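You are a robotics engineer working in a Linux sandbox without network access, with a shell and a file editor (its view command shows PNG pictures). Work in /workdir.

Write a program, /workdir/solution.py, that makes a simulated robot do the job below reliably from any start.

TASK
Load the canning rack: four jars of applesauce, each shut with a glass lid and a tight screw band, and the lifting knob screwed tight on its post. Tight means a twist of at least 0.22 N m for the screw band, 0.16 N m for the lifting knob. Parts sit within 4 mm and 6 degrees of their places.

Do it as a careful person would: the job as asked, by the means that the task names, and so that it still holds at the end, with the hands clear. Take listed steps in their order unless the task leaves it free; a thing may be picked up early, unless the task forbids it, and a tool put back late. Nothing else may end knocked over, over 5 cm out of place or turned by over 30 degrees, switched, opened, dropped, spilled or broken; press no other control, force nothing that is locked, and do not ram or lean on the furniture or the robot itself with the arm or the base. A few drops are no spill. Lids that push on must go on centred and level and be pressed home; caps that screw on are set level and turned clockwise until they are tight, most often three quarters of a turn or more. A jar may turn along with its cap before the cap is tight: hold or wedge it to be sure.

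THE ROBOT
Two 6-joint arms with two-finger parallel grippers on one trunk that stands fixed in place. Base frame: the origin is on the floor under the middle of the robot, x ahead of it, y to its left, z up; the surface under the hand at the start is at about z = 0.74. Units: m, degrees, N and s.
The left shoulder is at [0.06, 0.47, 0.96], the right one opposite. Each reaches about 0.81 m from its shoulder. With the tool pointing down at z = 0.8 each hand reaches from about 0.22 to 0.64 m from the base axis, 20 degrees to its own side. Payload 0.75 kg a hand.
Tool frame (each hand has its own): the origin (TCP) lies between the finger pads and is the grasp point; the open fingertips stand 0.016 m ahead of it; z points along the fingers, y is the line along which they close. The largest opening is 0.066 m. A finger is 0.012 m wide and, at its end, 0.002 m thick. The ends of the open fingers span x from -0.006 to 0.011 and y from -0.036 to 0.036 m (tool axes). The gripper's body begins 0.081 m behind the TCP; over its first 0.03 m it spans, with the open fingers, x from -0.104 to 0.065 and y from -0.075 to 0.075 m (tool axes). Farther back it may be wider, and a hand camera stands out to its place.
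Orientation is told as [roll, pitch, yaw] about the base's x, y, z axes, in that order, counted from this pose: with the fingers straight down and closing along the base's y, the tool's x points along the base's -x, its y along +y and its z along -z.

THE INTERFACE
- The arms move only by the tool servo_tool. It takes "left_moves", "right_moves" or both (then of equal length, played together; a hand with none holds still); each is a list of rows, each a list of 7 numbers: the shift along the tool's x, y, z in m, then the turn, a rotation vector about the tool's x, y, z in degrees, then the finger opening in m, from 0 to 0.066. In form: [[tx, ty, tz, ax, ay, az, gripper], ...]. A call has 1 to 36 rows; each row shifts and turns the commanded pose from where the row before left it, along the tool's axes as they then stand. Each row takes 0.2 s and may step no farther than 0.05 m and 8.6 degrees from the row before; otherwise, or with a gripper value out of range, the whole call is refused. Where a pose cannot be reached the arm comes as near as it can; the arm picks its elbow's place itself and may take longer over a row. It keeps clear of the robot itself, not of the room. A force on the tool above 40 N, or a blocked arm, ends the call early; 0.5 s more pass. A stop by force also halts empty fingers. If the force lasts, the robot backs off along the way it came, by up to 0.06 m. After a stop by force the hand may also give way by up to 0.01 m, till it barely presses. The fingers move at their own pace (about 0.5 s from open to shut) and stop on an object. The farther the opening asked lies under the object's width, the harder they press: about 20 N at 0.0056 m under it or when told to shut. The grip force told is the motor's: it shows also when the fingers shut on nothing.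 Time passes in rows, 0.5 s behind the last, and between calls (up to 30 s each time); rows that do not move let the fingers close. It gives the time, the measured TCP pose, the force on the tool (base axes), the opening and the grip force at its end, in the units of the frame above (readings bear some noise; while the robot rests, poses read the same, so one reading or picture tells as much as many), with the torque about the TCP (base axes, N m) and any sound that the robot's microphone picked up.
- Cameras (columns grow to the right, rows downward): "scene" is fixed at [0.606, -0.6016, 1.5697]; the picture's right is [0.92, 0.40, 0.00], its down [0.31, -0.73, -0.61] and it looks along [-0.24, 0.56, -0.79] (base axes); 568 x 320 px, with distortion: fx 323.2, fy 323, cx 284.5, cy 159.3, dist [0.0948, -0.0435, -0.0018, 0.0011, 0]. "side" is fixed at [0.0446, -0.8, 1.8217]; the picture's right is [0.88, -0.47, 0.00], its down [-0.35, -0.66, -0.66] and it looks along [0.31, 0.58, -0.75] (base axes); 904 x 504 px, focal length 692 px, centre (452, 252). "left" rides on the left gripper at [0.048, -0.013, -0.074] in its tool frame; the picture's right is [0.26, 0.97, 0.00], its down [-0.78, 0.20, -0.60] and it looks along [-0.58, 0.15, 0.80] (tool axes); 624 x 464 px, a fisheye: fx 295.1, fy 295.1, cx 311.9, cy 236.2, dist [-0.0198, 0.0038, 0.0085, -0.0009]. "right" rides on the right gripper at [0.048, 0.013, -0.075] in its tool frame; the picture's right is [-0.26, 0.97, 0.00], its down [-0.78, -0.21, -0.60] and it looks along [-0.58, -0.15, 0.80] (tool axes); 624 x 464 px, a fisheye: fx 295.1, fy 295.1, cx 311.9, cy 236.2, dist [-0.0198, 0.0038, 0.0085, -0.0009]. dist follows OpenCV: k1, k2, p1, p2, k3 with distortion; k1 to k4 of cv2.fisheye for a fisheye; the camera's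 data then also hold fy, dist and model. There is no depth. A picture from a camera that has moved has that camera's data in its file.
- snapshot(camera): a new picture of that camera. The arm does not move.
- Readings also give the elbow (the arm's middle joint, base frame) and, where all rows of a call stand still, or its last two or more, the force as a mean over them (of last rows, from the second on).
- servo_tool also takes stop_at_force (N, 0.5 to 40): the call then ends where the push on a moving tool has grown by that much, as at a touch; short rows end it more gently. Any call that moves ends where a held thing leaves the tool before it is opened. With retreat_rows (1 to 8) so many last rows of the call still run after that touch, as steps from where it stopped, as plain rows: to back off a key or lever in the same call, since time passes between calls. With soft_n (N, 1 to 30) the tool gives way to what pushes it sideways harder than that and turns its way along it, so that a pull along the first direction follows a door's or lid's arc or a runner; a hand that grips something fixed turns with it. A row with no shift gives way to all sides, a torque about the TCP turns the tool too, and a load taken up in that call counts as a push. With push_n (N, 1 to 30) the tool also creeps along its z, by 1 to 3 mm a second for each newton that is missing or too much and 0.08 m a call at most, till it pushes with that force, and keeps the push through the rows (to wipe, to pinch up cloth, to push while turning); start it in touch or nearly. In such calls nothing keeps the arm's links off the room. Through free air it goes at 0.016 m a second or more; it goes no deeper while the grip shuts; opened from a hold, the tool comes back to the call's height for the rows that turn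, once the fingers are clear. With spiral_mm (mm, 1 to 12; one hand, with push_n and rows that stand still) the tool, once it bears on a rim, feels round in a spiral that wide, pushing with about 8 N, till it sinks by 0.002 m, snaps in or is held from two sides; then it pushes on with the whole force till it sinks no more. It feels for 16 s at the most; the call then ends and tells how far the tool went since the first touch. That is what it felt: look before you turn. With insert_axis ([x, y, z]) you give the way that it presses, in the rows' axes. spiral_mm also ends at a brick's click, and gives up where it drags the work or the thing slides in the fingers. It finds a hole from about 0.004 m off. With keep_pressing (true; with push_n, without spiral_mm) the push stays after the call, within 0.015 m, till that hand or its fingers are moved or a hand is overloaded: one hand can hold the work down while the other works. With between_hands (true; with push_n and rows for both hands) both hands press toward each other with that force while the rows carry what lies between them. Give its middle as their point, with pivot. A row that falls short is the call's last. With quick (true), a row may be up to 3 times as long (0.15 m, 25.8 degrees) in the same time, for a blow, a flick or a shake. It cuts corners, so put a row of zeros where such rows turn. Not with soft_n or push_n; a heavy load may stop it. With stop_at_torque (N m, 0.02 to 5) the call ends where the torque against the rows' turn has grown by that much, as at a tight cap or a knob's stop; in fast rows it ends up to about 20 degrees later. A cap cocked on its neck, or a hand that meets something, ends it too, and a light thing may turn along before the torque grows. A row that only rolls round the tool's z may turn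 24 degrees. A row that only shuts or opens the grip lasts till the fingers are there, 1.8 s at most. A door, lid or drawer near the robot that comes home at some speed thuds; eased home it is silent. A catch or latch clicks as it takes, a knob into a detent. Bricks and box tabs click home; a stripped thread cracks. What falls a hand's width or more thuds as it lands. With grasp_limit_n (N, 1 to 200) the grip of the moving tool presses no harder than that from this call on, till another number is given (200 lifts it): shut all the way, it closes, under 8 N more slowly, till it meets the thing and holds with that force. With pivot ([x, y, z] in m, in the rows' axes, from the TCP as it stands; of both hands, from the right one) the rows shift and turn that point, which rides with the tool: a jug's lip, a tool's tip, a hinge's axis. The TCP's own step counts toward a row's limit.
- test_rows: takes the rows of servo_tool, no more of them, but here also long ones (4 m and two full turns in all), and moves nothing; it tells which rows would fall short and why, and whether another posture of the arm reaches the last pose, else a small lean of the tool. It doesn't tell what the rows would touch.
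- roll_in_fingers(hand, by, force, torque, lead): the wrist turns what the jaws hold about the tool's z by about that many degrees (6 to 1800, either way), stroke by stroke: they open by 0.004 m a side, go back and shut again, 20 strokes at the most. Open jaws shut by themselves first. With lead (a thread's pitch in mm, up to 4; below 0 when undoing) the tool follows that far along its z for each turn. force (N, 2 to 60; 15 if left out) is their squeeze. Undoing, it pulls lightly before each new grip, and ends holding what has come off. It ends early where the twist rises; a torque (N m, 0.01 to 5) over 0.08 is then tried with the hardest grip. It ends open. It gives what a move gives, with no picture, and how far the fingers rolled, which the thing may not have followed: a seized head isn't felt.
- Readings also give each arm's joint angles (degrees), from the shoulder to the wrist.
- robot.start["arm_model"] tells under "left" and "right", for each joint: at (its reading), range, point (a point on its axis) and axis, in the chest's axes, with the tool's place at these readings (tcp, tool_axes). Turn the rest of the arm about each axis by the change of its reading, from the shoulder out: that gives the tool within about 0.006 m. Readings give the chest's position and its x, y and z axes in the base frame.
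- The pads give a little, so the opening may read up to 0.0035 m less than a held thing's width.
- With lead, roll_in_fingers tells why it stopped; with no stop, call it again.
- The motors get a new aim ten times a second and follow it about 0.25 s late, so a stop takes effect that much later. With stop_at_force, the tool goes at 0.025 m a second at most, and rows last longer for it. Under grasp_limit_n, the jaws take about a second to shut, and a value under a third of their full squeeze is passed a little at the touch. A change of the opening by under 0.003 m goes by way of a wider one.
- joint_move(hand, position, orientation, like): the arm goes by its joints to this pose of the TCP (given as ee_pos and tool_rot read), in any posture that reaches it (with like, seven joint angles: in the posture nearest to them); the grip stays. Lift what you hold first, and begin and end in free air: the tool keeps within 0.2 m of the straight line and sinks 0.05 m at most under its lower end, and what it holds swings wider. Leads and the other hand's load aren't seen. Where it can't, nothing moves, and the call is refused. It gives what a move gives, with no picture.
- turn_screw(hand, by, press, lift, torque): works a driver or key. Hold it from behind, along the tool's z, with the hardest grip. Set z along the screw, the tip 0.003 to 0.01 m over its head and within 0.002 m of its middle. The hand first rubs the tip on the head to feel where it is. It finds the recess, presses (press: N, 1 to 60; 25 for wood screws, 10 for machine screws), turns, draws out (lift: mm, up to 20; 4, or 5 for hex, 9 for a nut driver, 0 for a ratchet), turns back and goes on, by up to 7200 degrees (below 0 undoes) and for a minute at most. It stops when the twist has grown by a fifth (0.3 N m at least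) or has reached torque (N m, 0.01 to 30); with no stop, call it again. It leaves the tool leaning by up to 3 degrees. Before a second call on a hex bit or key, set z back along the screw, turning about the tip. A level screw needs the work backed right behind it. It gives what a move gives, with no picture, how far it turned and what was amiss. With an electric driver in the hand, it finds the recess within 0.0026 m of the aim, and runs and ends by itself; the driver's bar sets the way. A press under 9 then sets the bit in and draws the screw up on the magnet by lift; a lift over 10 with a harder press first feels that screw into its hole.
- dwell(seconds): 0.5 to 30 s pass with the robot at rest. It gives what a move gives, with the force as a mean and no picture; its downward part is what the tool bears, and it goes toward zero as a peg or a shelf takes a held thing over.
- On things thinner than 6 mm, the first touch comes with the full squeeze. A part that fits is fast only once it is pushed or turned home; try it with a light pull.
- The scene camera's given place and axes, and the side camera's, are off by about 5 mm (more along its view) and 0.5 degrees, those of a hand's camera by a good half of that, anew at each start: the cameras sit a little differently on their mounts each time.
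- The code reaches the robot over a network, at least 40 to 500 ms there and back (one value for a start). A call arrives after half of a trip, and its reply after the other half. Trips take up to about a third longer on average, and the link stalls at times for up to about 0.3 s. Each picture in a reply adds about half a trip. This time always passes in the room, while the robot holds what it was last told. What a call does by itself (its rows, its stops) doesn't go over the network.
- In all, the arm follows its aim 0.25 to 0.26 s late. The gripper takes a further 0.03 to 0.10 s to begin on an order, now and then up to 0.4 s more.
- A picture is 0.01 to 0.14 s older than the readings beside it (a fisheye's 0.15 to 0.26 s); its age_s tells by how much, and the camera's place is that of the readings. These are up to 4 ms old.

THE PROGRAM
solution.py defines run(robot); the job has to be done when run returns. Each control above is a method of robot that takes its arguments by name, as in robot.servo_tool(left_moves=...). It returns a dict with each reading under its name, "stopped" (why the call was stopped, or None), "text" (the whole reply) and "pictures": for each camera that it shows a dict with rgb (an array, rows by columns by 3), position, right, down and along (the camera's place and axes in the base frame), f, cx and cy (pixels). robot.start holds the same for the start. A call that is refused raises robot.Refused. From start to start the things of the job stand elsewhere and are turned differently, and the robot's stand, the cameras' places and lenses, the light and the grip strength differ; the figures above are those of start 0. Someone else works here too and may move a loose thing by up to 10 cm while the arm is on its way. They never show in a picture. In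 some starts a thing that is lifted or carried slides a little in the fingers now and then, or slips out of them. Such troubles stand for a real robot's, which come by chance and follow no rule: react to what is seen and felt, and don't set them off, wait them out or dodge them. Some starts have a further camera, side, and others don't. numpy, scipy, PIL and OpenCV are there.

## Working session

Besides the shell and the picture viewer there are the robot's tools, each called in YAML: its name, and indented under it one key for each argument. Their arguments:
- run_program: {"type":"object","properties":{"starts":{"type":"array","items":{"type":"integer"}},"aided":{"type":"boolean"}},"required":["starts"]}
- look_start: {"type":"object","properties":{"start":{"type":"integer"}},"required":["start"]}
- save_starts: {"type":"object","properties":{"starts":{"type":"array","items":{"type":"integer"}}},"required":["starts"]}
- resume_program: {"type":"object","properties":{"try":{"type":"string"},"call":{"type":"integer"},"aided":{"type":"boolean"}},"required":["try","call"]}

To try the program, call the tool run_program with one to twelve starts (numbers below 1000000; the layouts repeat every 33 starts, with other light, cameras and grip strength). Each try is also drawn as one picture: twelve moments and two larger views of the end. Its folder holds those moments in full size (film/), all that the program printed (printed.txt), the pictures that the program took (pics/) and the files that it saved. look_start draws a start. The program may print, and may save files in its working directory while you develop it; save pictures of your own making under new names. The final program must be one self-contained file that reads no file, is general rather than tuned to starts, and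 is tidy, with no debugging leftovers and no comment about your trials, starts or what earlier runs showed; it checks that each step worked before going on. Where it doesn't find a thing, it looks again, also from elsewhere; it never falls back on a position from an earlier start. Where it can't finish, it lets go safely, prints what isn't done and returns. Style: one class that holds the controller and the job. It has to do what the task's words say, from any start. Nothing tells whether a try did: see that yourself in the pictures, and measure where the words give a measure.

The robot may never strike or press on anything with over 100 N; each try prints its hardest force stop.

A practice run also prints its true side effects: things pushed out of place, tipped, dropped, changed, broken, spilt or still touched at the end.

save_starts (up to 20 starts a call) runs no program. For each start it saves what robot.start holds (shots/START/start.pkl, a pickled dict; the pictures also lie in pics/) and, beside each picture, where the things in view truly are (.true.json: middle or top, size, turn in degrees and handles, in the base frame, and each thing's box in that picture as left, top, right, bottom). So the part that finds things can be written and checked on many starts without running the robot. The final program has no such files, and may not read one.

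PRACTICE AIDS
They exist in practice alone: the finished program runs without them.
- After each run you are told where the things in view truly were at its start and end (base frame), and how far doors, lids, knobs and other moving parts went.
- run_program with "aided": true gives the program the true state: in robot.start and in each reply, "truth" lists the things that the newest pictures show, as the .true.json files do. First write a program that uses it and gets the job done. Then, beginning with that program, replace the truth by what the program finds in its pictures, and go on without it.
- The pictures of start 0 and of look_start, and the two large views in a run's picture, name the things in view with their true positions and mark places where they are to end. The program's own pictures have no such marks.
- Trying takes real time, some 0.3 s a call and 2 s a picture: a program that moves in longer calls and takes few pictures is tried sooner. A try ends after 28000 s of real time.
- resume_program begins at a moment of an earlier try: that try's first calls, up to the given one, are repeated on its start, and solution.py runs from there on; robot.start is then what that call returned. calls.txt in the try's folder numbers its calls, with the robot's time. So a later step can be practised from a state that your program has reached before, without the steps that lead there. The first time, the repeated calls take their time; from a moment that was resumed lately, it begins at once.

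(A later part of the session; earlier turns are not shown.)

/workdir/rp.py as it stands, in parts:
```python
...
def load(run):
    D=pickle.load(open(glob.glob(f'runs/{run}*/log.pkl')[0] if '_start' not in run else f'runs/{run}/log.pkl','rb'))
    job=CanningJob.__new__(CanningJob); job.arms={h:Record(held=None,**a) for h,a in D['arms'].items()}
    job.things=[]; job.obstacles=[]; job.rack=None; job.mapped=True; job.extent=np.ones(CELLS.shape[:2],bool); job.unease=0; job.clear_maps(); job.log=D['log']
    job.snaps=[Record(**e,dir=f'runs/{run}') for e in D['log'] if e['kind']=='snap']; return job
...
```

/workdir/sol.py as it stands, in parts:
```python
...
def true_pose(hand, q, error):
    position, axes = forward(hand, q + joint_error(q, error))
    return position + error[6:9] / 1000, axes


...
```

run_program:
  starts: [134,135,138,143,144,145,148,150,154,156,157,159]
  aided: true

```text
start 134: the program ran to its end; ended at 1667 s after 643 calls; force stops 0; side effects: can jar is still touched; picture: runs/034_start134/film.png
truly, at the start (base frame, m): canning rack middle [0.523, -0.024, 0.798], turned -86.0 degrees; preserving jar middle [0.436, 0.146, 0.774], turned 70.0 degrees; glass lid middle [0.323, -0.235, 0.754], turned 134.0 degrees; preserving jar middle [0.345, 0.229, 0.774], turned 63.0 degrees; glass lid middle [0.441, -0.243, 0.754], turned -91.0 degrees; preserving jar middle [0.346, 0.084, 0.774], turned -63.0 degrees; glass lid middle [0.503, -0.223, 0.754], turned 90.0 degrees; preserving jar middle [0.53, 0.161, 0.774], turned -168.0 degrees; glass lid middle [0.605, -0.27, 0.751], turned 84.0 degrees; screw band middle [0.304, -0.096, 0.75], turned 155.0 degrees; screw band middle [0.431, -0.338, 0.75],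 turned 151.0 degrees; screw band middle [0.303, -0.346, 0.75], turned 153.0 degrees; screw band middle [0.698, -0.291, 0.75], turned -24.0 degrees; lifting knob middle [0.298, -0.011, 0.757], turned 109.0 degrees; lid board middle [0.464, -0.223, 0.744], turned 90.0 degrees; gear head middle [0.398, -0.435, 0.766], turned -90.0 degrees
truly, at the end (base frame, m): canning rack middle [0.523, -0.024, 0.798], turned -86.0 degrees; preserving jar middle [0.574, -0.067, 0.779], turned 86.0 degrees; glass lid middle [0.574, -0.066, 0.814], turned 161.0 degrees; preserving jar middle [0.473, 0.02, 0.779], turned 82.0 degrees; glass lid middle [0.473, 0.02, 0.814], turned -40.0 degrees; preserving jar middle [0.566, 0.026, 0.779], turned -33.0 degrees; glass lid middle [0.566, 0.026, 0.814], turned 141.0 degrees; preserving jar middle [0.389, -0.01, 0.832], turned -161.0 degrees; glass lid middle [0.39, -0.01, 0.867], turned 101.0 degrees; screw band middle [0.566, 0.026, 0.813], turned 79.0 degrees; screw band middle [0.473, 0.02, 0.813], turned 34.0 degrees; screw band middle [0.574, -0.067, 0.813], turned 118.0 degrees; screw band middle [0.389, -0.009, 0.871], turned 6.0 degrees; lifting knob middle [0.298, -0.011, 0.757], turned 109.0 degrees; lid board middle [0.464, -0.223, 0.744], turned 90.0 degrees; leaflet middle [0.751, -0.006, 0.873], turned -88.0 degrees
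on.py", line 1352, in sight_goal
    view = self.look_at(hand, place_of(goal) + Z * goal.sink, axes, BESIDE + Z * part.hold / 2)
  File "solution.py", line 1071, in look_at
    return self.look(hand)
           ~~~~~~~~~^^^^^^
  File "solution.py", line 1798, in g
    r = f(*a, **k)
  File "solution.py", line 1057, in look
    view = self.view_of(self.snapshot(hand))
  File "solution.py", line 972, in view_of
    fit = trace_held(view, arm.held)
  File "solution.py", line 419, in trace_held
    if fit.score > HELD_SCORES[held.kind]:
                   ~~~~~~~~~~~^^^^^^^^^^^
KeyError: 'banded'

start 135: the simulator could not run this start; take another

start 138: the simulator could not run this start; take another

start 143: the simulator could not run this start; take another

start 144: the program ran to its end; ended at 2230 s after 812 calls; force stops 0; side effects: none; picture: runs/034_start144/film.png
truly, at the start (base frame, m): canning rack middle [0.516, 0.031, 0.798], turned -85.0 degrees; preserving jar middle [0.317, 0.091, 0.774], turned 43.0 degrees; glass lid middle [0.364, -0.241, 0.746], turned 126.0 degrees; preserving jar middle [0.415, 0.248, 0.774], turned 141.0 degrees; glass lid middle [0.469, -0.167, 0.754], turned 90.0 degrees; preserving jar middle [0.556, 0.212, 0.774], turned -92.0 degrees; glass lid middle [0.547, -0.167, 0.754], turned 90.0 degrees; preserving jar middle [0.593, 0.288, 0.774], turned -98.0 degrees; glass lid middle [0.625, -0.167, 0.754], turned 90.0 degrees; screw band middle [0.339, -0.351, 0.75], turned -2.0 degrees; screw band middle [0.453, -0.268, 0.75], turned 73.0 degrees; screw band middle [0.591, -0.25, 0.75], turned -89.0 degrees; screw band middle [0.733, -0.346, 0.75], turned 126.0 degrees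; lifting knob middle [0.333, -0.083, 0.757], turned -67.0 degrees; motor unit middle [0.558, -0.38, 0.8], turned -90.0 degrees; gear head middle [0.448, -0.385, 0.766], turned -90.0 degrees
truly, at the end (base frame, m): canning rack middle [0.46, 0.086, 0.798], turned -91.0 degrees; preserving jar middle [0.506, 0.037, 0.779], turned 62.0 degrees; glass lid middle [0.507, 0.038, 0.814], turned 169.0 degrees; preserving jar middle [0.508, 0.133, 0.779], turned 87.0 degrees; glass lid middle [0.508, 0.134, 0.814], turned 85.0 degrees; preserving jar middle [0.412, 0.041, 0.779], turned -86.0 degrees; glass lid middle [0.412, 0.041, 0.814], turned 116.0 degrees; preserving jar middle [0.414, 0.135, 0.779], turned -131.0 degrees; glass lid middle [0.414, 0.136, 0.814], turned 139.0 degrees; screw band middle [0.506, 0.037, 0.813], turned 37.0 degrees; screw band middle [0.508, 0.133, 0.813], turned -19.0 degrees; screw band middle [0.412, 0.041, 0.813], turned -151.0 degrees; screw band middle [0.414, 0.135, 0.813], turned 94.0 degrees; lifting knob middle [0.46, 0.086, 0.862], turned -92.0 degrees; mashing paddle middle [0.405, -0.468, 0.757], turned 110.0 degrees; gear head middle [0.448, -0.385, 0.766], turned -90.0 degrees
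END [] calls 812 troubles 0

start 145: the simulator could not run this start; take another

start 148: the program ran to its end; ended at 1963 s after 783 calls; force stops 0; side effects: none; picture: runs/034_start148/film.png
truly, at the start (base frame, m): canning rack middle [0.488, 0.01, 0.798], turned -86.0 degrees; preserving jar middle [0.452, 0.176, 0.774], turned 86.0 degrees; glass lid middle [0.316, -0.26, 0.746], turned 93.0 degrees; preserving jar middle [0.318, 0.067, 0.774], turned -119.0 degrees; glass lid middle [0.316, -0.046, 0.746], turned -82.0 degrees; preserving jar middle [0.602, 0.228, 0.774], turned 121.0 degrees; glass lid middle [0.408, -0.19, 0.754], turned -102.0 degrees; preserving jar middle [0.436, 0.261, 0.774], turned 103.0 degrees; glass lid middle [0.536, -0.189, 0.754], turned 3.0 degrees; screw band middle [0.322, -0.347, 0.75], turned -61.0 degrees; screw band middle [0.415, -0.304, 0.75], turned 86.0 degrees; screw band middle [0.503, -0.261, 0.75], turned 91.0 degrees; screw band middle [0.642, -0.262, 0.75], turned 16.0 degrees; lifting knob middle [0.315, 0.18, 0.757], turned -161.0 degrees; motor unit middle [0.508, -0.38, 0.8], turned -90.0 degrees; gear head middle [0.398, -0.385, 0.766], turned -90.0 degrees
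truly, at the end (base frame, m): canning rack middle [0.441, 0.063, 0.798], turned -94.0 degrees; preserving jar middle [0.491, 0.107, 0.779], turned 54.0 degrees; glass lid middle [0.485, 0.012, 0.814], turned 120.0 degrees; preserving jar middle [0.485, 0.012, 0.779], turned -122.0 degrees; glass lid middle [0.397, 0.112, 0.814], turned -105.0 degrees; preserving jar middle [0.398, 0.113, 0.779], turned 88.0 degrees; glass lid middle [0.392, 0.02, 0.814], turned -99.0 degrees; preserving jar middle [0.391, 0.02, 0.779], turned 55.0 degrees; glass lid middle [0.491, 0.107, 0.814], turned 3.0 degrees; screw band middle [0.485, 0.012, 0.813], turned -122.0 degrees; screw band middle [0.391, 0.02, 0.813], turned -16.0 degrees; screw band middle [0.491, 0.107, 0.813], turned 70.0 degrees; screw band middle [0.398, 0.113, 0.813], turned 46.0 degrees; lifting knob middle [0.441, 0.063, 0.862], turned 140.0 degrees; gear head middle [0.398, -0.385, 0.766], turned -90.0 degrees; mashing paddle middle [0.355, -0.468, 0.757], turned 110.0 degrees
END [] calls 783 troubles 0

start 150: the program ran to its end; ended at 3103 s after 1111 calls; force stops 0; side effects: none; picture: runs/034_start150/film.png
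truly, at the start (base frame, m): canning rack middle [0.471, -0.042, 0.798], turned -91.0 degrees; preserving jar middle [0.362, 0.12, 0.774], turned 103.0 degrees; glass lid middle [0.311, -0.129, 0.746], turned -112.0 degrees; preserving jar middle [0.325, 0.218, 0.774], turned 24.0 degrees; glass lid middle [0.311, -0.386, 0.746], turned 103.0 degrees; preserving jar middle [0.472, 0.118, 0.774], turned -116.0 degrees; glass lid middle [0.497, -0.217, 0.754], turned 90.0 degrees; preserving jar middle [0.473, 0.206, 0.774], turned 5.0 degrees; glass lid middle [0.595, -0.212, 0.754], turned -116.0 degrees; screw band middle [0.296, -0.303, 0.75], turned -18.0 degrees; screw band middle [0.398, -0.323, 0.75], turned 173.0 degrees; screw band middle [0.56, -0.301, 0.75], turned 77.0 degrees; screw band middle [0.675, -0.311, 0.75], turned -76.0 degrees; lifting knob middle [0.294, -0.009, 0.757], turned 62.0 degrees; motor unit middle [0.508, -0.43, 0.8], turned -90.0 degrees; gear head middle [0.398, -0.435, 0.766], turned -90.0 degrees
truly, at the end (base frame, m): canning rack middle [0.447, -0.07, 0.798], turned -91.0 degrees; preserving jar middle [0.495, -0.023, 0.779], turned 80.0 degrees; glass lid middle [0.494, -0.118, 0.814], turned -45.0 degrees; preserving jar middle [0.494, -0.118, 0.779], turned -12.0 degrees; glass lid middle [0.401, -0.023, 0.814], turned -150.0 degrees; preserving jar middle [0.401, -0.023, 0.779], turned -117.0 degrees; glass lid middle [0.496, -0.023, 0.814], turned 118.0 degrees; preserving jar middle [0.4, -0.116, 0.779], turned -21.0 degrees; glass lid middle [0.399, -0.116, 0.814], turned -86.0 degrees; screw band middle [0.401, -0.023, 0.813], turned 22.0 degrees; screw band middle [0.494, -0.118, 0.813], turned 99.0 degrees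; screw band middle [0.495, -0.023, 0.813], turned 95.0 degrees; screw band middle [0.4, -0.116, 0.813], turned -76.0 degrees; lifting knob middle [0.308, 0.003, 0.756], turned 90.0 degrees; gear head middle [0.398, -0.435, 0.766], turned -90.0 degrees; mashing paddle middle [0.355, -0.518, 0.757], turned 110.0 degrees
Not done: the knob is not tight (the knob is not where it was)
END ['the knob is not tight'] calls 1111 troubles 9

start 154: the simulator could not run this start; take another

start 156: the simulator could not run this start; take another

start 157: the program ran to its end; ended at 2277 s after 878 calls; force stops 0; side effects: none; picture: runs/034_start157/film.png
truly, at the start (base frame, m): canning rack middle [0.518, -0.002, 0.798], turned -86.0 degrees; preserving jar middle [0.49, 0.168, 0.774], turned 73.0 degrees; glass lid middle [0.321, -0.163, 0.746], turned -125.0 degrees; preserving jar middle [0.379, 0.24, 0.774], turned -84.0 degrees; glass lid middle [0.731, -0.31, 0.746], turned 96.0 degrees; preserving jar middle [0.59, 0.183, 0.774], turned -77.0 degrees; glass lid middle [0.547, -0.167, 0.754], turned 90.0 degrees; preserving jar middle [0.587, 0.269, 0.774], turned -78.0 degrees; glass lid middle [0.645, -0.163, 0.754], turned -61.0 degrees; screw band middle [0.437, -0.272, 0.75], turned 131.0 degrees; screw band middle [0.35, 0.019, 0.75], turned 140.0 degrees; screw band middle [0.528, -0.278, 0.75], turned 108.0 degrees; screw band middle [0.609, -0.25, 0.75], turned 90.0 degrees; lifting knob middle [0.343, 0.151, 0.757], turned 151.0 degrees; gear head middle [0.448, -0.385, 0.766], turned -90.0 degrees; lid board middle [0.508, -0.167, 0.744], turned 90.0 degrees
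truly, at the end (base frame, m): canning rack middle [0.452, 0.067, 0.798], turned -93.0 degrees; preserving jar middle [0.496, 0.017, 0.779], turned 55.0 degrees; glass lid middle [0.496, 0.016, 0.814], turned -124.0 degrees; preserving jar middle [0.502, 0.11, 0.779], turned -113.0 degrees; glass lid middle [0.403, 0.022, 0.814], turned 112.0 degrees; preserving jar middle [0.408, 0.115, 0.779], turned -38.0 degrees; glass lid middle [0.503, 0.11, 0.814], turned 118.0 degrees; preserving jar middle [0.403, 0.021, 0.779], turned -128.0 degrees; glass lid middle [0.407, 0.116, 0.814], turned 19.0 degrees; screw band middle [0.496, 0.017, 0.813], turned 106.0 degrees; screw band middle [0.502, 0.11, 0.813], turned 53.0 degrees; screw band middle [0.408, 0.115, 0.813], turned 26.0 degrees; screw band middle [0.403, 0.021, 0.813], turned 9.0 degrees; lifting knob middle [0.452, 0.067, 0.862], turned 168.0 degrees; mashing paddle middle [0.405, -0.468, 0.757], turned 110.0 degrees; gear head middle [0.448, -0.385, 0.766], turned -90.0 degrees
END [] calls 878 troubles 1

start 159: the simulator could not run this start; take another
```

```bash
cd /workdir; ls runs | grep 034; for d in runs/034_*; do echo $d $(ls $d | wc -l) $(wc -l < $d/ev.txt); done; grep "TROUBLE\|lose\|REFUSED\|STOP.*force\|TEXT\|sits False" runs/034_*/ev.txt | cut -c1-220; free -m; nproc
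```

```text
034_start134
034_start135
034_start138
034_start143
034_start144
034_start145
034_start148
034_start150
034_start154
034_start156
034_start157
034_start159
runs/034_start134 132 351
runs/034_start135 20 1
runs/034_start138 20 1
runs/034_start143 20 1
runs/034_start144 153 377
runs/034_start145 20 1
runs/034_start148 145 371
runs/034_start150 307 384
runs/034_start154 20 1
runs/034_start156 20 1
runs/034_start157 159 401
runs/034_start159 20 1
runs/034_start134/ev.txt: 643  1667  TROUBLE Traceback (most recent call last):
runs/034_start150/ev.txt: 186   512   lose knob[ 0.294 -0.012  0.74 ]
runs/034_start150/ev.txt: 272   764  TROUBLE something stands in the way beside the lid
runs/034_start150/ev.txt: 473  1329   lose lid[ 0.311 -0.13   0.74 ]
runs/034_start150/ev.txt: 813  2323  TROUBLE no knob is in sight
runs/034_start150/ev.txt: 851  2416  TROUBLE the rack is not found
runs/034_start150/ev.txt: 889  2513  TROUBLE the rack is not found
runs/034_start150/ev.txt: 927  2610  TROUBLE the rack is not found
runs/034_start150/ev.txt: 978  2757   lose knob[0.317 0.012 0.74 ]
runs/034_start150/ev.txt: 978  2757  TROUBLE the knob is not where it was
runs/034_start150/ev.txt:1016  2852  TROUBLE the rack is not found
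runs/034_start150/ev.txt:1054  2948  TROUBLE the rack is not found
runs/034_start150/ev.txt:1105  3088   lose knob[0.317 0.014 0.74 ]
runs/034_start150/ev.txt:1105  3088  TROUBLE the knob is not where it was
runs/034_start157/ev.txt: 459  1204   sits False band 1.00 [ 7.2 -0.8 16.1] lean25.1 err[-0.7 -1.1 -0.3] tilt24
runs/034_start157/ev.txt: 462  1210  TROUBLE the band has slipped in the fingers
               total        used        free      shared  buff/cache   available
Mem:            3984         357        3369          13         489        3627
Swap:              0           0           0
2
```

```bash
cd /workdir && ls -la runs/034_start135 runs/034_start135/* | head -60; cat runs/034_start135/ev.txt; tail -5 runs/034_start135/calls.txt; cat runs/034_start135/printed.txt
```

```text
-rw-r--r-- 1 agent agent     19 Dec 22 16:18 runs/034_start135/ev.txt
-rw-r--r-- 1 agent agent      0 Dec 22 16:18 runs/034_start135/printed.txt
-rw-r--r-- 1 agent agent 353080 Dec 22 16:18 runs/034_start135/s0004.png
-rw-r--r-- 1 agent agent 360259 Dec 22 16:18 runs/034_start135/s0006.png
-rw-r--r-- 1 agent agent 385471 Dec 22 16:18 runs/034_start135/s0008.png
-rw-r--r-- 1 agent agent 346935 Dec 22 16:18 runs/034_start135/s0010.png
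-rw-r--r-- 1 agent agent 383215 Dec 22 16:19 runs/034_start135/s0012.png
-rw-r--r-- 1 agent agent 372803 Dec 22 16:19 runs/034_start135/s0014.png
-rw-r--r-- 1 agent agent 361760 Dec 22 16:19 runs/034_start135/s0016.png
-rw-r--r-- 1 agent agent 395844 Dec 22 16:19 runs/034_start135/s0018.png
-rw-r--r-- 1 agent agent 380138 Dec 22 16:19 runs/034_start135/s0022.png
-rw-r--r-- 1 agent agent 367863 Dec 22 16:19 runs/034_start135/s0024.png
-rw-r--r-- 1 agent agent 389150 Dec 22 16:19 runs/034_start135/s0026.png
-rw-r--r-- 1 agent agent 375912 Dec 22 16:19 runs/034_start135/s0028.png
-rw-r--r-- 1 agent agent 397532 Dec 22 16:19 runs/034_start135/s0030.png
-rw-r--r-- 1 agent agent 381682 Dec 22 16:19 runs/034_start135/s0032.png
-rw-r--r-- 1 agent agent 374508 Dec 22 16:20 runs/034_start135/s0034.png
-rw-r--r-- 1 agent agent 410802 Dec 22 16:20 runs/034_start135/s0036.png
-rw-r--r-- 1 agent agent  98102 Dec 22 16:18 runs/034_start135/solution.py

runs/034_start135:
total 6048
drwxr-xr-x   4 agent agent   4096 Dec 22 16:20 .
drwxr-xr-x 107 agent agent   4096 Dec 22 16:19 ..
drwxr-xr-x   2 agent agent   4096 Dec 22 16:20 .link
-rw-r--r--   1 agent agent     19 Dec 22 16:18 ev.txt
drwxr-xr-x   2 agent agent   4096 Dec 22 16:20 pics
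-rw-r--r--   1 agent agent      0 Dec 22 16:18 printed.txt
-rw-r--r--   1 agent agent 353080 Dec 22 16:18 s0004.png
-rw-r--r--   1 agent agent 360259 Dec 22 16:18 s0006.png
-rw-r--r--   1 agent agent 385471 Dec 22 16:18 s0008.png
-rw-r--r--   1 agent agent 346935 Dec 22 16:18 s0010.png
-rw-r--r--   1 agent agent 383215 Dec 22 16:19 s0012.png
-rw-r--r--   1 agent agent 372803 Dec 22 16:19 s0014.png
-rw-r--r--   1 agent agent 361760 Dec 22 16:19 s0016.png
-rw-r--r--   1 agent agent 395844 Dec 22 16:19 s0018.png
-rw-r--r--   1 agent agent 380138 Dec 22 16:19 s0022.png
-rw-r--r--   1 agent agent 367863 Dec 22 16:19 s0024.png
-rw-r--r--   1 agent agent 389150 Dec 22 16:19 s0026.png
-rw-r--r--   1 agent agent 375912 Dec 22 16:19 s0028.png
-rw-r--r--   1 agent agent 397532 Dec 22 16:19 s0030.png
-rw-r--r--   1 agent agent 381682 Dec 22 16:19 s0032.png
-rw-r--r--   1 agent agent 374508 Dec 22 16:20 s0034.png
-rw-r--r--   1 agent agent 410802 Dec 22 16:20 s0036.png
-rw-r--r--   1 agent agent  98102 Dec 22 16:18 solution.py

runs/034_start135/pics:
total 7340
drwxr-xr-x 2 agent agent   4096 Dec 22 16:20 .
drwxr-xr-x 4 agent agent   4096 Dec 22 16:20 ..
-rw-r--r-- 1 agent agent    272 Jan  1  1970 000_left.json
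-rw-r--r-- 1 agent agent 373567 Jan  1  1970 000_left.png
-rw-r--r-- 1 agent agent    278 Jan  1  1970 000_right.json
-rw-r--r-- 1 agent agent 371964 Jan  1  1970 000_right.png
-rw-r--r-- 1 agent agent    276 Jan  1  1970 000_scene.json
-rw-r--r-- 1 agent agent 239607 Jan  1  1970 000_scene.png
-rw-r--r-- 1 agent agent    196 Jan  1  1970 000_side.json
-rw-r--r-- 1 agent agent 594813 Jan  1  1970 000_side.png
-rw-r--r-- 1 agent agent    276 Jan  1  1970 005_left.json
-rw-r--r-- 1 agent agent 342285 Jan  1  1970 005_left.png
   0     0  surveytail: cannot open 'runs/034_start135/calls.txt' for reading: No such file or directory
```

```bash
cd /workdir && tail -45 runs/034_start134/ev.txt | cut -c1-200; echo; cut -c1-230 runs/034_start150/ev.txt | grep -v "settle\|lower\|roll\|grip\|inhand\|down" | sed -n 1,140p
```

```text
                   ~~~~~~~~~~~^^^^^^^^^^^
KeyError: 'banded'

 643  1667  Traceback (most recent call last):
  File "solution.py", line 1845, in run
    EXPERIMENT(job, say) if EXPERIMENT else job.run()
                                            ~~~~~~~^^
  File "solution.py", line 1722, in run
    self.step()
    ~~~~~~~~~^^
  File "solution.py", line 1798, in g
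    r = f(*a, **k)
  File "solution.py", line 1653, in step
    self.shut_next_jar(unshut)
    ~~~~~~~~~~~~~~~~~~^^^^^^^^
  File "solution.py", line 1564, in shut_next_jar
    self.bring_to_work(min(jars, key=lambda jar: length(jar.at - shoulder("right"))))
    ~~~~~~~~~~~~~~~~~~^^^^^^^^^^^^^^^^^^^^^^^^^^^^^^^^^^^^^^^^^^^^^^^^^^^^^^^^^^^^^^^
  File "solution.py", line 1583, in bring_to_work
    return self.carry_out(self.plan_for_any([jar], goals))
           ~~~~~~~~~~~~~~^^^^^^^^^^^^^^^^^^^^^^^^^^^^^^^^^
  File "solution.py", line 1798, in g
    r = f(*a, **k)
  File "solution.py", line 1406, in carry_out
    self.put_down(hand, plan.goal, plan.put, plan.tilt)
    ~~~~~~~~~~~~~^^^^^^^^^^^^^^^^^^^^^^^^^^^^^^^^^^^^^^
  File "solution.py", line 1368, in put_down
    self.sight_goal(hand, goal, axes)
    ~~~~~~~~~~~~~~~^^^^^^^^^^^^^^^^^^
  File "solution.py", line 1352, in sight_goal
    view = self.look_at(hand, place_of(goal) + Z * goal.sink, axes, BESIDE + Z * part.hold / 2)
  File "solution.py", line 1071, in look_at
    return self.look(hand)
           ~~~~~~~~~^^^^^^
  File "solution.py", line 1798, in g
    r = f(*a, **k)
  File "solution.py", line 1057, in look
    view = self.view_of(self.snapshot(hand))
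  File "solution.py", line 972, in view_of
    fit = trace_held(view, arm.held)
  File "solution.py", line 419, in trace_held
    if fit.score > HELD_SCORES[held.kind]:
                   ~~~~~~~~~~~^^^^^^^^^^^
KeyError: 'banded'


   0     0  survey
  36    82   errors ('left', array([ 1. , -0.8,  0.4, -2.4, -0.3, -1.1, -0.7,  1.1, -0.6, -0. , -0.3])) ('right', array([-0.7, -0.7,  0.2,  2. , -2.6, -1. , -9.9, -0.9, -0.8,  0. , -0.1]))
  36    82   obstacles 394 rack [ 0.4713 -0.0428  0.74  ]
  36    82   jar[0.362 0.119 0.74 ]#6 jar[0.472 0.119 0.74 ]#7 jar[0.474 0.206 0.74 ]#5 lid[ 0.314 -0.133  0.744]#8 knob[ 0.295 -0.011  0.74 ]#5 jar[0.325 0.219 0.74 ]#3 lid[ 0.314 -0.384  0.744]#6 lid[ 0.498 -0.218  0.747]#6 lid[
  36    82  carry_out PLAN left jar[0.362 0.119 0.74 ]->table [ 0.275 -0.063  0.74 ] t5 y0/0 c15.8
  41    94   seen jar[0.364 0.12  0.74 ] err[1.8 0.  0.3] tilt0 
  56   139   seen jar[ 0.275 -0.061  0.74 ] err[ 1.8 -0.  -0.1] tilt0 
  56   139  carry_out PLAN right lid[ 0.498 -0.218  0.747]->jar [ 0.275 -0.061  0.802] t0 y0/0 c0.0
  65   165   gauged lid[ 0.498 -0.217  0.748] lean0.0 err[ 0.7 -0.3  0.5] tilt0
  65   165  carry_out PLAN right lid[ 0.498 -0.217  0.748]->jar [ 0.275 -0.061  0.802] t0 y0/0 c0.0
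  74   190   seen jar[ 0.275 -0.062  0.74 ] err[ 2.1 -0.9  0.2] tilt0 
  81   210   sits True lid 0.82 [ 2.5 -0.4 17.5] lean0.7 err[ 1.6 -1.7 -0.4] tilt1
  85   219   seen lidded[ 0.273 -0.064  0.74 ] err[-0.4 -2.5 -0.2] tilt0 lid[ 0  0 35]/0
  85   219  square_lid lidded[ 0.273 -0.064  0.74 ]
  88   225   seen lidded[ 0.273 -0.063  0.74 ] err[ 0.2 -1.9 -0.1] tilt0 lid[ 0  0 35]/0
 100   253   seen lidded[ 0.274 -0.062  0.74 ] err[ 0.6 -1.1 -0.2] tilt0 lid[ 1  0 35]/0
 100   253  carry_out PLAN right band[ 0.561 -0.301  0.74 ]->lidded [ 0.274 -0.062  0.802] t0 y0/0 c0.2
 103   262   seen band[ 0.561 -0.301  0.74 ] err[ 1.4 -0.3  0.3] tilt0 
 110   282   seen lidded[ 0.274 -0.062  0.74 ] err[ 0.8 -0.6 -0. ] tilt0 lid[ 1  0 35]/0
 118   306   sits True band 0.95 [ 4.  -0.6 17.8] lean0.6 err[ 0.8 -1.  -1. ] tilt1
 122   314   seen banded[ 0.274 -0.06   0.743] err[ 0.7 -1.1  3.5] tilt0 lid[ 0  0 35]/0 band[ 0  0 39]/0
 122   314  screw_band banded[ 0.274 -0.06   0.743]
 125   320   seen banded[ 0.274 -0.06   0.744] err[ 0.8 -1.2  3.9] tilt0 lid[ 0  0 35]/0 band[ 0  0 39]/0
 147   386   side [ 0.272  -0.0643  0.8609] jar [0.269, -0.059, 0.864] F [-1.7, 0.4, 0.2] [-0.2, 0.1, -1.1]
 162   449   STOP stopped in row 28 (right hand): the torque grew by the amount asked; the commanded pose is now the measured on
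 165   453   end_hoist
 177   488   seen shut[ 0.272 -0.059  0.74 ] err[ 0.7 -1.8  0. ] tilt0 lid[ 1  0 35]/0 band[ 0  0 34]/0
 177   488  carry_out PLAN right shut[ 0.272 -0.059  0.74 ]->rack [0.519 0.003 0.745] t30 y-10/0 c-97.7
 179   493   rack [ 0.4726 -0.0421  0.74  ] -1.3 err[ 1.6 -0.1  0.5] tilt0
 182   502   seen shut[ 0.271 -0.059  0.74 ] err[ 0.3 -2.5  0. ] tilt0 lid[ 1  0 35]/0 band[ 0  0 34]/0
 186   512   lose knob[ 0.294 -0.012  0.74 ]
 190   524   rack [ 0.4726 -0.0421  0.74  ] -1.3 err[ 1.6 -0.1  0.5] tilt0
 201   558   seen shut[0.519 0.002 0.745] err[-1.3 -1.7  0. ] tilt0 lid[ 1  0 35]/0 band[ 0  0 34]/0
 201   558  survey
 235   646   errors ('left', array([ 1. , -0.8,  0.4, -2.4, -0.3, -1.1, -0.7,  1.1, -0.6, -0. , -0.3])) ('right', array([-0.7, -0.7,  0.2,  2. , -2.6, -1. , -9.9, -0.9, -0.8,  0. , -0.1]))
 235   646   obstacles 399 rack [ 0.4711 -0.043   0.74  ]
 235   646   jar[0.472 0.118 0.74 ]#17 jar[0.473 0.207 0.74 ]#10 lid[ 0.31  -0.13   0.742]#16 jar[0.325 0.219 0.74 ]#10 lid[ 0.314 -0.384  0.744]#12 lid[ 0.6   -0.213  0.745]#26 band[ 0.297 -0.304  0.74 ]#10 band[ 0.4   -0.323  0.
 235   646  carry_out PLAN left jar[0.472 0.118 0.74 ]->table [ 0.288 -0.05   0.74 ] t0 y0/0 c12.8
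 238   668   seen jar[0.474 0.119 0.74 ] err[2.4 1.1 0.2] tilt0 
 258   725   seen jar[ 0.289 -0.053  0.74 ] err[ 1.9 -0.3  0.2] tilt0 
 258   725  carry_out PLAN right lid[ 0.31  -0.13   0.742]->jar [ 0.289 -0.053  0.803] t0 y20/0 c0.3
 267   751   gauged lid[ 0.311 -0.13   0.74 ] lean0.0 err[ 0.2 -1.3  0.5] tilt0
 267   751  carry_out PLAN right lid[ 0.311 -0.13   0.74 ]->jar [ 0.289 -0.053  0.803] t0 y20/0 c0.6
 272   764  TROUBLE something stands in the way beside the lid
 272   764  recover
 276   772  carry_out PLAN right lid[ 0.314 -0.384  0.744]->jar [ 0.289 -0.053  0.803] t5 y-10/0 c1.5
 283   790   gauged lid[ 0.311 -0.387  0.74 ] lean0.0 err[ 0.1 -1.1  0.5] tilt0
 283   790  carry_out PLAN right lid[ 0.311 -0.387  0.74 ]->jar [ 0.289 -0.053  0.803] t5 y-40/0 c1.7
 291   812   seen jar[ 0.288 -0.053  0.74 ] err[1.2 0.1 0.2] tilt0 
 300   838   sits True lid 0.86 [ 6.4 -0.4 19.9] lean0.5 err[ 0.5 -0.7 -1.3] tilt1
 304   846   seen lidded[ 0.286 -0.055  0.74 ] err[-0.8 -2.  -0.1] tilt0 lid[ 0  1 35]/0
 304   846  square_lid lidded[ 0.286 -0.055  0.74 ]
 307   853   seen lidded[ 0.287 -0.054  0.74 ] err[ 0.1 -1.1 -0.4] tilt0 lid[ 0  1 35]/0
 319   881   seen lidded[ 0.286 -0.053  0.74 ] err[-0.9 -1.2 -0.4] tilt0 lid[-1  0 35]/0
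 319   881  carry_out PLAN right band[ 0.296 -0.304  0.74 ]->lidded [ 0.286 -0.053  0.802] t0 y-10/0 c0.2
 322   890   seen band[ 0.297 -0.305  0.74 ] err[ 0.5 -1.5  0.3] tilt0 
 332   919   seen lidded[ 0.287 -0.052  0.74 ] err[-0.2 -0.5 -0.1] tilt0 lid[-1  0 35]/0
 339   940   sits True band 0.96 [ 4.9 -0.5 19.2] lean0.1 err[ 0.3 -1.1 -1.1] tilt1
 343   948   seen banded[ 0.287 -0.053  0.743] err[ 0.8 -0.5  3.5] tilt0 lid[ 0  1 35]/0 band[ 0  0 39]/0
 343   948  screw_band banded[ 0.287 -0.053  0.743]
 346   953   seen banded[ 0.287 -0.053  0.743] err[ 0.7 -0.6  3.3] tilt0 lid[ 0  1 35]/0 band[ 0  0 39]/0
 371  1027   side [ 0.288  -0.058   0.8604] jar [0.285, -0.052, 0.864] F [1.3, -0.4, 0.1] [2.0, 2.1, -1.4]
 386  1088   STOP stopped in row 28 (right hand): the torque grew by the amount asked; the commanded pose is now the measured on
 389  1092   end_hoist
 401  1127   seen shut[ 0.284 -0.058  0.74 ] err[ 0. -2.  0.] tilt0 lid[-1 -1 35]/0 band[ 0  0 34]/0
 401  1127  carry_out PLAN left shut[ 0.284 -0.058  0.74 ]->rack [0.425 0.004 0.745] t10 y-10/0 c-92.5
 405  1140   rack [ 0.4717 -0.0417  0.74  ] -1.3 err[0.7 0.3 0.5] tilt0
 408  1146   seen shut[ 0.285 -0.056  0.74 ] err[0.7 0.4 0. ] tilt0 lid[-1 -1 35]/0 band[ 0  0 34]/0
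 415  1166   rack [ 0.4717 -0.0417  0.74  ] -1.3 err[0.7 0.3 0.5] tilt0
 426  1200   seen shut[0.426 0.006 0.745] err[0.7 1.5 0. ] tilt0 lid[ 0 -1 35]/0 band[ 0  0 34]/0
 426  1200  carry_out PLAN left jar[0.325 0.219 0.74 ]->table [ 0.288 -0.05   0.74 ] t0 y20/0 c13.0
 429  1208   seen jar[0.328 0.218 0.74 ] err[ 2.8 -0.   0.1] tilt0 
 447  1260   seen jar[ 0.287 -0.05   0.74 ] err[2.  0.2 0.2] tilt0 
 447  1260  carry_out PLAN right lid[ 0.34  -0.129  0.742]->jar [ 0.287 -0.05   0.803] t0 y-50/0 c1.5
 456  1285   gauged lid[ 0.341 -0.129  0.74 ] lean0.0 err[ 0.5 -1.   0.5] tilt0
 456  1285  carry_out PLAN right lid[ 0.341 -0.129  0.74 ]->jar [ 0.285 -0.051  0.802] t0 y-50/0 c1.9
 464  1307   seen jar[ 0.287 -0.051  0.74 ] err[ 1.9 -0.7  0.1] tilt0 
 469  1320   sits True lid 0.79 [ 4.2 -0.4 20.4] lean1.0 err[ 1.  -1.5 -0.5] tilt1
 473  1329   lose lid[ 0.311 -0.13   0.74 ]
 473  1329   seen lidded[ 0.286 -0.05   0.74 ] err[ 0.5 -1.  -0.3] tilt0 lid[ 0  1 35]/0
 473  1329  survey
 507  1413   errors ('left', array([ 1. , -0.8,  0.4, -2.4, -0.3, -1.1, -0.7,  1.1, -0.6, -0. , -0.3])) ('right', array([-0.7, -0.7,  0.2,  2. , -2.6, -1. , -9.9, -0.9, -0.8,  0. , -0.1]))
 507  1413   obstacles 424 rack [ 0.4715 -0.0428  0.74  ]
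 507  1413   jar[0.474 0.207 0.74 ]#17 lid[ 0.6   -0.213  0.745]#44 band[ 0.399 -0.325  0.74 ]#21 band[ 0.675 -0.311  0.74 ]#21 shut[0.52  0.006 0.745]#20 shut[0.423 0.003 0.745]#15 lidded[ 0.286 -0.05   0.74 ]#13 lid[ 0.258 -0.11
 507  1413  square_lid lidded[ 0.286 -0.05   0.74 ]
 512  1452   seen lidded[ 0.286 -0.05   0.74 ] err[ 0.3 -0.9 -0.3] tilt0 lid[ 0  1 35]/0
 526  1487   seen lidded[ 0.285 -0.05   0.74 ] err[-0.8 -1.  -0.4] tilt0 lid[-1  0 35]/0
 526  1487  carry_out PLAN right band[ 0.399 -0.325  0.74 ]->lidded [ 0.285 -0.05   0.802] t0 y20/0 c0.3
 529  1496   seen band[ 0.399 -0.324  0.74 ] err[ 0.8 -0.6  0.5] tilt0 
 540  1527   seen lidded[ 0.286 -0.05   0.74 ] err[-0.4 -0.5 -0.1] tilt0 lid[-1  0 35]/0
 544  1538   sits True band 0.94 [ 1.7 -0.6 18.4] lean0.2 err[ 0.9 -1.7 -1.1] tilt1
 548  1546   seen banded[ 0.283 -0.049  0.743] err[ 0.5 -0.9  3.3] tilt0 lid[ 0  0 35]/0 band[ 0  0 39]/0
 548  1546  screw_band banded[ 0.283 -0.049  0.743]
 551  1552   seen banded[ 0.284 -0.049  0.743] err[ 0.8 -1.   3.5] tilt0 lid[ 0  0 35]/0 band[ 0  0 39]/0
 571  1612   side [ 0.2872 -0.0531  0.86  ] jar [0.284, -0.049, 0.863] F [0.4, -1.5, 0.0] [0.2, -0.3, -3.8]
 579  1648   STOP stopped in row 36 (right hand): the torque grew by the amount asked; the commanded pose is now the measured on
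 583  1653   end_hoist
 594  1686   seen shut[ 0.284 -0.048  0.74 ] err[ 0.  -0.9  0. ] tilt0 lid[ 0  0 35]/0 band[ 0  0 34]/0
 594  1686  carry_out PLAN right shut[ 0.284 -0.048  0.74 ]->rack [ 0.517 -0.09   0.745] t10 y10/40 c-91.7
 596  1691   rack [ 0.4721 -0.0424  0.74  ] -1.1 err[ 1.1 -0.4  0.5] tilt0
 599  1698   seen shut[ 0.284 -0.049  0.74 ] err[-0.5 -1.6  0. ] tilt0 lid[ 0  0 35]/0 band[ 0  0 34]/0
 610  1734   rack [ 0.4721 -0.0424  0.74  ] -1.1 err[ 1.1 -0.4  0.5] tilt0
 622  1772   seen shut[ 0.518 -0.09   0.745] err[ 0.2 -0.3  0. ] tilt0 lid[ 0  0 35]/0 band[ 0  0 34]/0
 622  1772  carry_out PLAN left jar[0.474 0.207 0.74 ]->table [ 0.338 -0.113  0.74 ] t25 y0/0 c18.4
 627  1787   seen jar[0.474 0.207 0.74 ] err[ 1.3  0.9 -0. ] tilt0 
 642  1831   seen jar[ 0.339 -0.116  0.74 ] err[ 1.1  1.1 -0.1] tilt0 
 642  1831  carry_out PLAN right lid[ 0.6   -0.213  0.745]->jar [ 0.339 -0.116  0.802] t15 y-10/0 c2.6
 651  1858   gauged lid[ 0.595 -0.211  0.748] lean0.0 err[0.2 1.2 0.5] tilt0
 651  1858  carry_out PLAN right lid[ 0.595 -0.211  0.748]->jar [ 0.339 -0.116  0.802] t10 y0/0 c1.8
 662  1886   seen jar[ 0.34  -0.117  0.74 ] err[ 1.9 -0.2  0.3] tilt0 
 667  1900   sits True lid 0.82 [ 6.2 -0.3 17.8] lean1.0 err[-0.2 -1.8 -0.2] tilt1
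 673  1914   seen lidded[ 0.338 -0.117  0.74 ] err[ 0.4 -0.4 -0.2] tilt0 lid[ 0  0 35]/0
 673  1914  square_lid lidded[ 0.338 -0.117  0.74 ]
 676  1921   seen lidded[ 0.338 -0.119  0.74 ] err[-0.2 -1.8 -0.1] tilt0 lid[ 0  0 35]/0
 689  1952   seen lidded[ 0.338 -0.118  0.74 ] err[ 0.3 -1.3 -0.4] tilt0 lid[ 0 -1 35]/0
 689  1952  carry_out PLAN right band[ 0.677 -0.31   0.74 ]->lidded [ 0.338 -0.118  0.802] t25 y20/0 c5.4
 692  1961   seen band[ 0.676 -0.31   0.74 ] err[0.8 0.9 0.4] tilt0 
 699  1981   seen lidded[ 0.339 -0.119  0.74 ] err[ 1.4 -1.6  0.1] tilt0 lid[ 0 -1 35]/0 band[  2   2 125]/0
 705  1998   sits True band 0.80 [ 9.  -0.5 19.1] lean0.6 err[ 0.7 -1.6  0.1] tilt0
 709  2006   seen banded[ 0.341 -0.118  0.742] err[2.2 0.2 1.7] tilt0 lid[ 0  0 35]/0 band[ 0  0 39]/0
 709  2006  screw_band banded[ 0.341 -0.118  0.742]
 712  2013   seen banded[ 0.34  -0.119  0.744] err[ 0.5 -0.6  3.7] tilt0 lid[ 0  0 35]/0 band[ 0  0 39]/0
 734  2078   side [ 0.3446 -0.1224  0.8766] jar [0.34, -0.117, 0.882] F [1.4, -4.4, 0.0] [0.6, 1.1, -0.6]
 749  2142   STOP stopped in row 29 (right hand): the torque grew by the amount asked; the commanded pose is now the measured on
 752  2146   end_hoist
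 765  2185   seen shut[ 0.338 -0.117  0.74 ] err[ 0.3 -0.8  0. ] tilt0 lid[ 0  0 35]/0 band[ 0  0 34]/0
 765  2185  carry_out PLAN right shut[ 0.338 -0.117  0.74 ]->rack [ 0.425 -0.088  0.745] t0 y-10/0 c-85.4
 767  2191   rack [ 0.4719 -0.0426  0.74  ] -1.2 err[ 0.9 -0.6  0.5] tilt0
 770  2198   seen shut[ 0.338 -0.117  0.74 ] err[ 0.1 -0.8  0. ] tilt0 lid[ 0  0 35]/0 band[ 0  0 34]/0
 778  2222   rack [ 0.4719 -0.0426  0.74  ] -1.2 err[ 0.9 -0.6  0.5] tilt0
 790  2259   seen shut[ 0.424 -0.088  0.745] err[-0.1 -0.2  0. ] tilt0 lid[-1  0 35]/0 band[ 0  0 34]/0
 790  2259  drag_rack [ 0.4455 -0.0708  0.74  ]
 792  2262   rack [ 0.472  -0.0425  0.74  ] -1.4 err[ 1.  -0.5  0.5] tilt0
 803  2294   rack [ 0.4476 -0.0707  0.74  ] -0.9 err[ 0.6 -0.7  0.5] tilt0
 803  2294  search .
 813  2323  TROUBLE no knob is in sight
 813  2323  recover
 817  2331  survey
 851  2416  TROUBLE the rack is not found
 851  2416  recover
```

```bash
cd /workdir && cat > t55.py <<'E'
from rp import *
job=load(sys.argv[1]); last=None
for e in job.snaps:
    k=[t for t in e.truth if sys.argv[2] in t['name']]
    s=[(tuple(t['centre']),t['tilt']) for t in k]
    if s and s!=last: print(e.n,s); last=s
E
python t55.py 034_start150 knob; sed -n '/^ 122 /,/^ 190 /p' runs/034_start150/ev.txt | cut -c1-200; sed -n '/^ 813 /,$p' runs/034_start150/ev.txt | cut -c1-250
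```

```text
4 [((0.294, -0.009, 0.757), 0)]
190 [((0.308, 0.003, 0.756), 69)]
 122   314   seen banded[ 0.274 -0.06   0.743] err[ 0.7 -1.1  3.5] tilt0 lid[ 0  0 35]/0 band[ 0  0 39]/0
 122   314  screw_band banded[ 0.274 -0.06   0.743]
 125   320   seen banded[ 0.274 -0.06   0.744] err[ 0.8 -1.2  3.9] tilt0 lid[ 0  0 35]/0 band[ 0  0 39]/0
 128   330   settle r [ 0.7  0.2 -0.4]
 131   338   down r [-0.7  0.4 -0.2] F [0.7, -0.7, -0.7]
 132   340   grip r 0.0548 33.1
 133   345   roll r 320 q6 159 T -0.01 z0.8193 F [0.1, -0.3, 0.0] 0.0548 False
 136   353   down r [0.7 0.1 0.5] F [1.1, 2.3, -0.5]
 137   355   grip r 0.0548 33.0
 138   357   roll r 40 q6 -119 T 0.03 z0.8197 F [2.8, 4.8, -0.2] 0.0548 False
 145   380   settle l [-0.5 -0.7 -1. ]
 147   386   grip l 0.0519 33.3
 147   386   side [ 0.272  -0.0643  0.8609] jar [0.269, -0.059, 0.864] F [-1.7, 0.4, 0.2] [-0.2, 0.1, -1.1]
 149   400   roll r 279 q6 160 T 0.04 z0.9127 F [0.2, 0.3, -1.6] 0.0548 False
 150   401   roll r 3 q6 163 T 0.03 z0.9128 F [-0.1, -2.4, -2.0] 0.0548 False
 153   409   down r [-1.  -0.5 -1.9] F [1.3, 1.2, -0.8]
 154   410   grip r 0.0555 33.1
 156   430   roll r 319 q6 159 T 0.07 z0.9082 F [2.2, 2.5, -0.7] 0.0555 False
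 157   431   roll r 3 q6 162 T 0.03 z0.9082 F [0.0, -2.4, 0.4] 0.0555 False
 160   439   down r [-0.2  0.5 -0. ] F [1.0, 1.4, -1.0]
 161   441   grip r 0.0553 32.7
 162   449   STOP stopped in row 28 (right hand): the torque grew by the amount asked; the commanded pose is now the measured on
 162   449   roll r 318 q6 -26 T -0.17 z0.9096 F [1.7, 1.8, 0.1] 0.0552 True
 163   450   roll r 3 q6 -25 T 0.26 z0.9094 F [1.5, 3.6, -1.0] 0.0552 False
 164   452   roll r 1 q6 -24 T 0.34 z0.9093 F [-1.1, 0.1, -0.1] 0.0552 False
 165   453   roll r 1 q6 -23 T 0.44 z0.9092 F [-0.5, -1.2, 0.5] 0.0552 False
 165   453   end_hoist
 169   467    lower r [-0.5 -1.  -0.5] F [-0.5, -3.9, 0.9]
 172   473    roll r 23 q6 0 T 0.01 z0.8515 F [1.5, 1.5, 0.4] 0.0661 False
 177   488   seen shut[ 0.272 -0.059  0.74 ] err[ 0.7 -1.8  0. ] tilt0 lid[ 1  0 35]/0 band[ 0  0 34]/0
 177   488  carry_out PLAN right shut[ 0.272 -0.059  0.74 ]->rack [0.519 0.003 0.745] t30 y-10/0 c-97.7
 179   493   rack [ 0.4726 -0.0421  0.74  ] -1.3 err[ 1.6 -0.1  0.5] tilt0
 182   502   seen shut[ 0.271 -0.059  0.74 ] err[ 0.3 -2.5  0. ] tilt0 lid[ 1  0 35]/0 band[ 0  0 34]/0
 185   512   settle r [ 0.9  0.4 -0.3]
 186   512   lose knob[ 0.294 -0.012  0.74 ]
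 187   518   down r [-1.4  0.5 -0.2] F [0.0, 0.6, -1.6]
 188   519   grip r 0.0556 32.8
 190   524   inhand shut 0.98 [37.4 -0.8 72.2] lean2.9 err[ 1.7  1.2 -3.6] tilt1
 813  2323  TROUBLE no knob is in sight
 813  2323  recover
 817  2331   roll l 17 q6 0 T 0.02 z0.8977 F [8.3, -8.8, 2.5] 0.0658 False
 817  2331  survey
 851  2416  TROUBLE the rack is not found
 851  2416  recover
 855  2426  survey
 889  2513  TROUBLE the rack is not found
 889  2513  recover
 893  2523   roll l 24 q6 0 T 0.03 z1.0382 F [3.2, -6.4, 3.1] 0.0658 False
 893  2523  survey
 927  2610  TROUBLE the rack is not found
 927  2610  recover
 931  2622  survey
 965  2705   errors ('left', array([ 1. , -0.8,  0.4, -2.4, -0.3, -1.1, -0.7,  1.1, -0.6, -0. , -0.3])) ('right', array([-0.7, -0.7,  0.2,  2. , -2.6, -1. , -9.9, -0.9, -0.8,  0. , -0.1]))
 965  2705   obstacles 419 rack [ 0.4476 -0.0713  0.74  ]
 965  2705   shut[ 0.495 -0.021  0.745]#39 shut[ 0.398 -0.027  0.745]#33 shut[ 0.493 -0.121  0.745]#14 shut[ 0.402 -0.116  0.745]#10 knob[0.317 0.012 0.74 ]#2
 965  2705  carry_out PLAN right knob[0.317 0.012 0.74 ]->rack [ 0.448 -0.071  0.851] t0 y-70/0 c2.9
 969  2734   rack [ 0.4466 -0.0721  0.74  ] -0.8 err[-0.4 -2.1  0.5] tilt0
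 978  2757   lose knob[0.317 0.012 0.74 ]
 978  2757  TROUBLE the knob is not where it was
 978  2757  recover
 982  2766  survey
1016  2852  TROUBLE the rack is not found
1016  2852  recover
1020  2862   roll l 23 q6 0 T -0.07 z1.0354 F [-3.4, 5.9, -4.0] 0.0658 False
1020  2862  survey
1054  2948  TROUBLE the rack is not found
1054  2948  recover
1058  2958  survey
1092  3042   errors ('left', array([ 1. , -0.8,  0.4, -2.4, -0.3, -1.1, -0.7,  1.1, -0.6, -0. , -0.3])) ('right', array([-0.7, -0.7,  0.2,  2. , -2.6, -1. , -9.9, -0.9, -0.8,  0. , -0.1]))
1092  3042   obstacles 395 rack [ 0.4473 -0.0712  0.74  ]
1092  3042   shut[ 0.493 -0.022  0.745]#49 shut[ 0.399 -0.023  0.745]#47 shut[ 0.493 -0.118  0.745]#20 shut[ 0.402 -0.116  0.745]#15 knob[0.317 0.014 0.74 ]#1
1092  3042  carry_out PLAN right knob[0.317 0.014 0.74 ]->rack [ 0.447 -0.071  0.851] t0 y-50/0 c2.6
1096  3066   rack [ 0.4477 -0.0705  0.74  ] -1.0 err[ 0.7 -0.5  0.5] tilt0
1105  3088   lose knob[0.317 0.014 0.74 ]
1105  3088  TROUBLE the knob is not where it was
1105  3088  recover
1111  3102  END ['the knob is not tight']
```

```bash
cd /workdir && python - <<'E'
from rp import *
job=load('034_start150')
for e in job.snaps:
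    if 100<e.n<200: print(e.n,e.hand,[(t['centre'],t['tilt']) for t in e.truth if 'knob' in t['name']], true_pose(e.hand,e.q,job.arms[e.hand].error)[0])
E
python rp.py 034_start150:125,141,177,179,182,186,190,978; ls v
```

```text
103 right [([0.294, -0.009, 0.757], 0)] [ 0.5838 -0.2932  0.8295]
106 right [([0.294, -0.009, 0.757], 0)] [ 0.5654 -0.3002  0.7812]
110 right [([0.294, -0.009, 0.757], 0)] [ 0.2919 -0.0259  0.8989]
118 right [([0.294, -0.009, 0.757], 0)] [ 0.2765 -0.0573  0.8203]
122 right [([0.294, -0.009, 0.757], 0)] [ 0.2861 -0.0427  0.8906]
125 right [([0.294, -0.009, 0.757], 0)] [ 0.2838 -0.0395  0.8933]
129 right [([0.294, -0.009, 0.757], 0)] [ 0.2745 -0.06    0.845 ]
143 left [([0.294, -0.009, 0.757], 0)] [0.271  0.0287 0.8623]
177 right [([0.294, -0.009, 0.757], 0)] [ 0.2837 -0.0411  0.8871]
179 right [([0.294, -0.009, 0.757], 0)] [ 0.4603 -0.0533  0.896 ]
182 right [([0.294, -0.009, 0.757], 0)] [ 0.2604 -0.0738  0.8814]
186 right [([0.294, -0.009, 0.757], 0)] [ 0.2717 -0.0597  0.8446]
190 right [([0.308, 0.003, 0.756], 69)] [ 0.5033 -0.01    0.9438]
a.png
b.png
lay.png
m.png
m2.png
sc0.png
sc1.png
sc2.png
```

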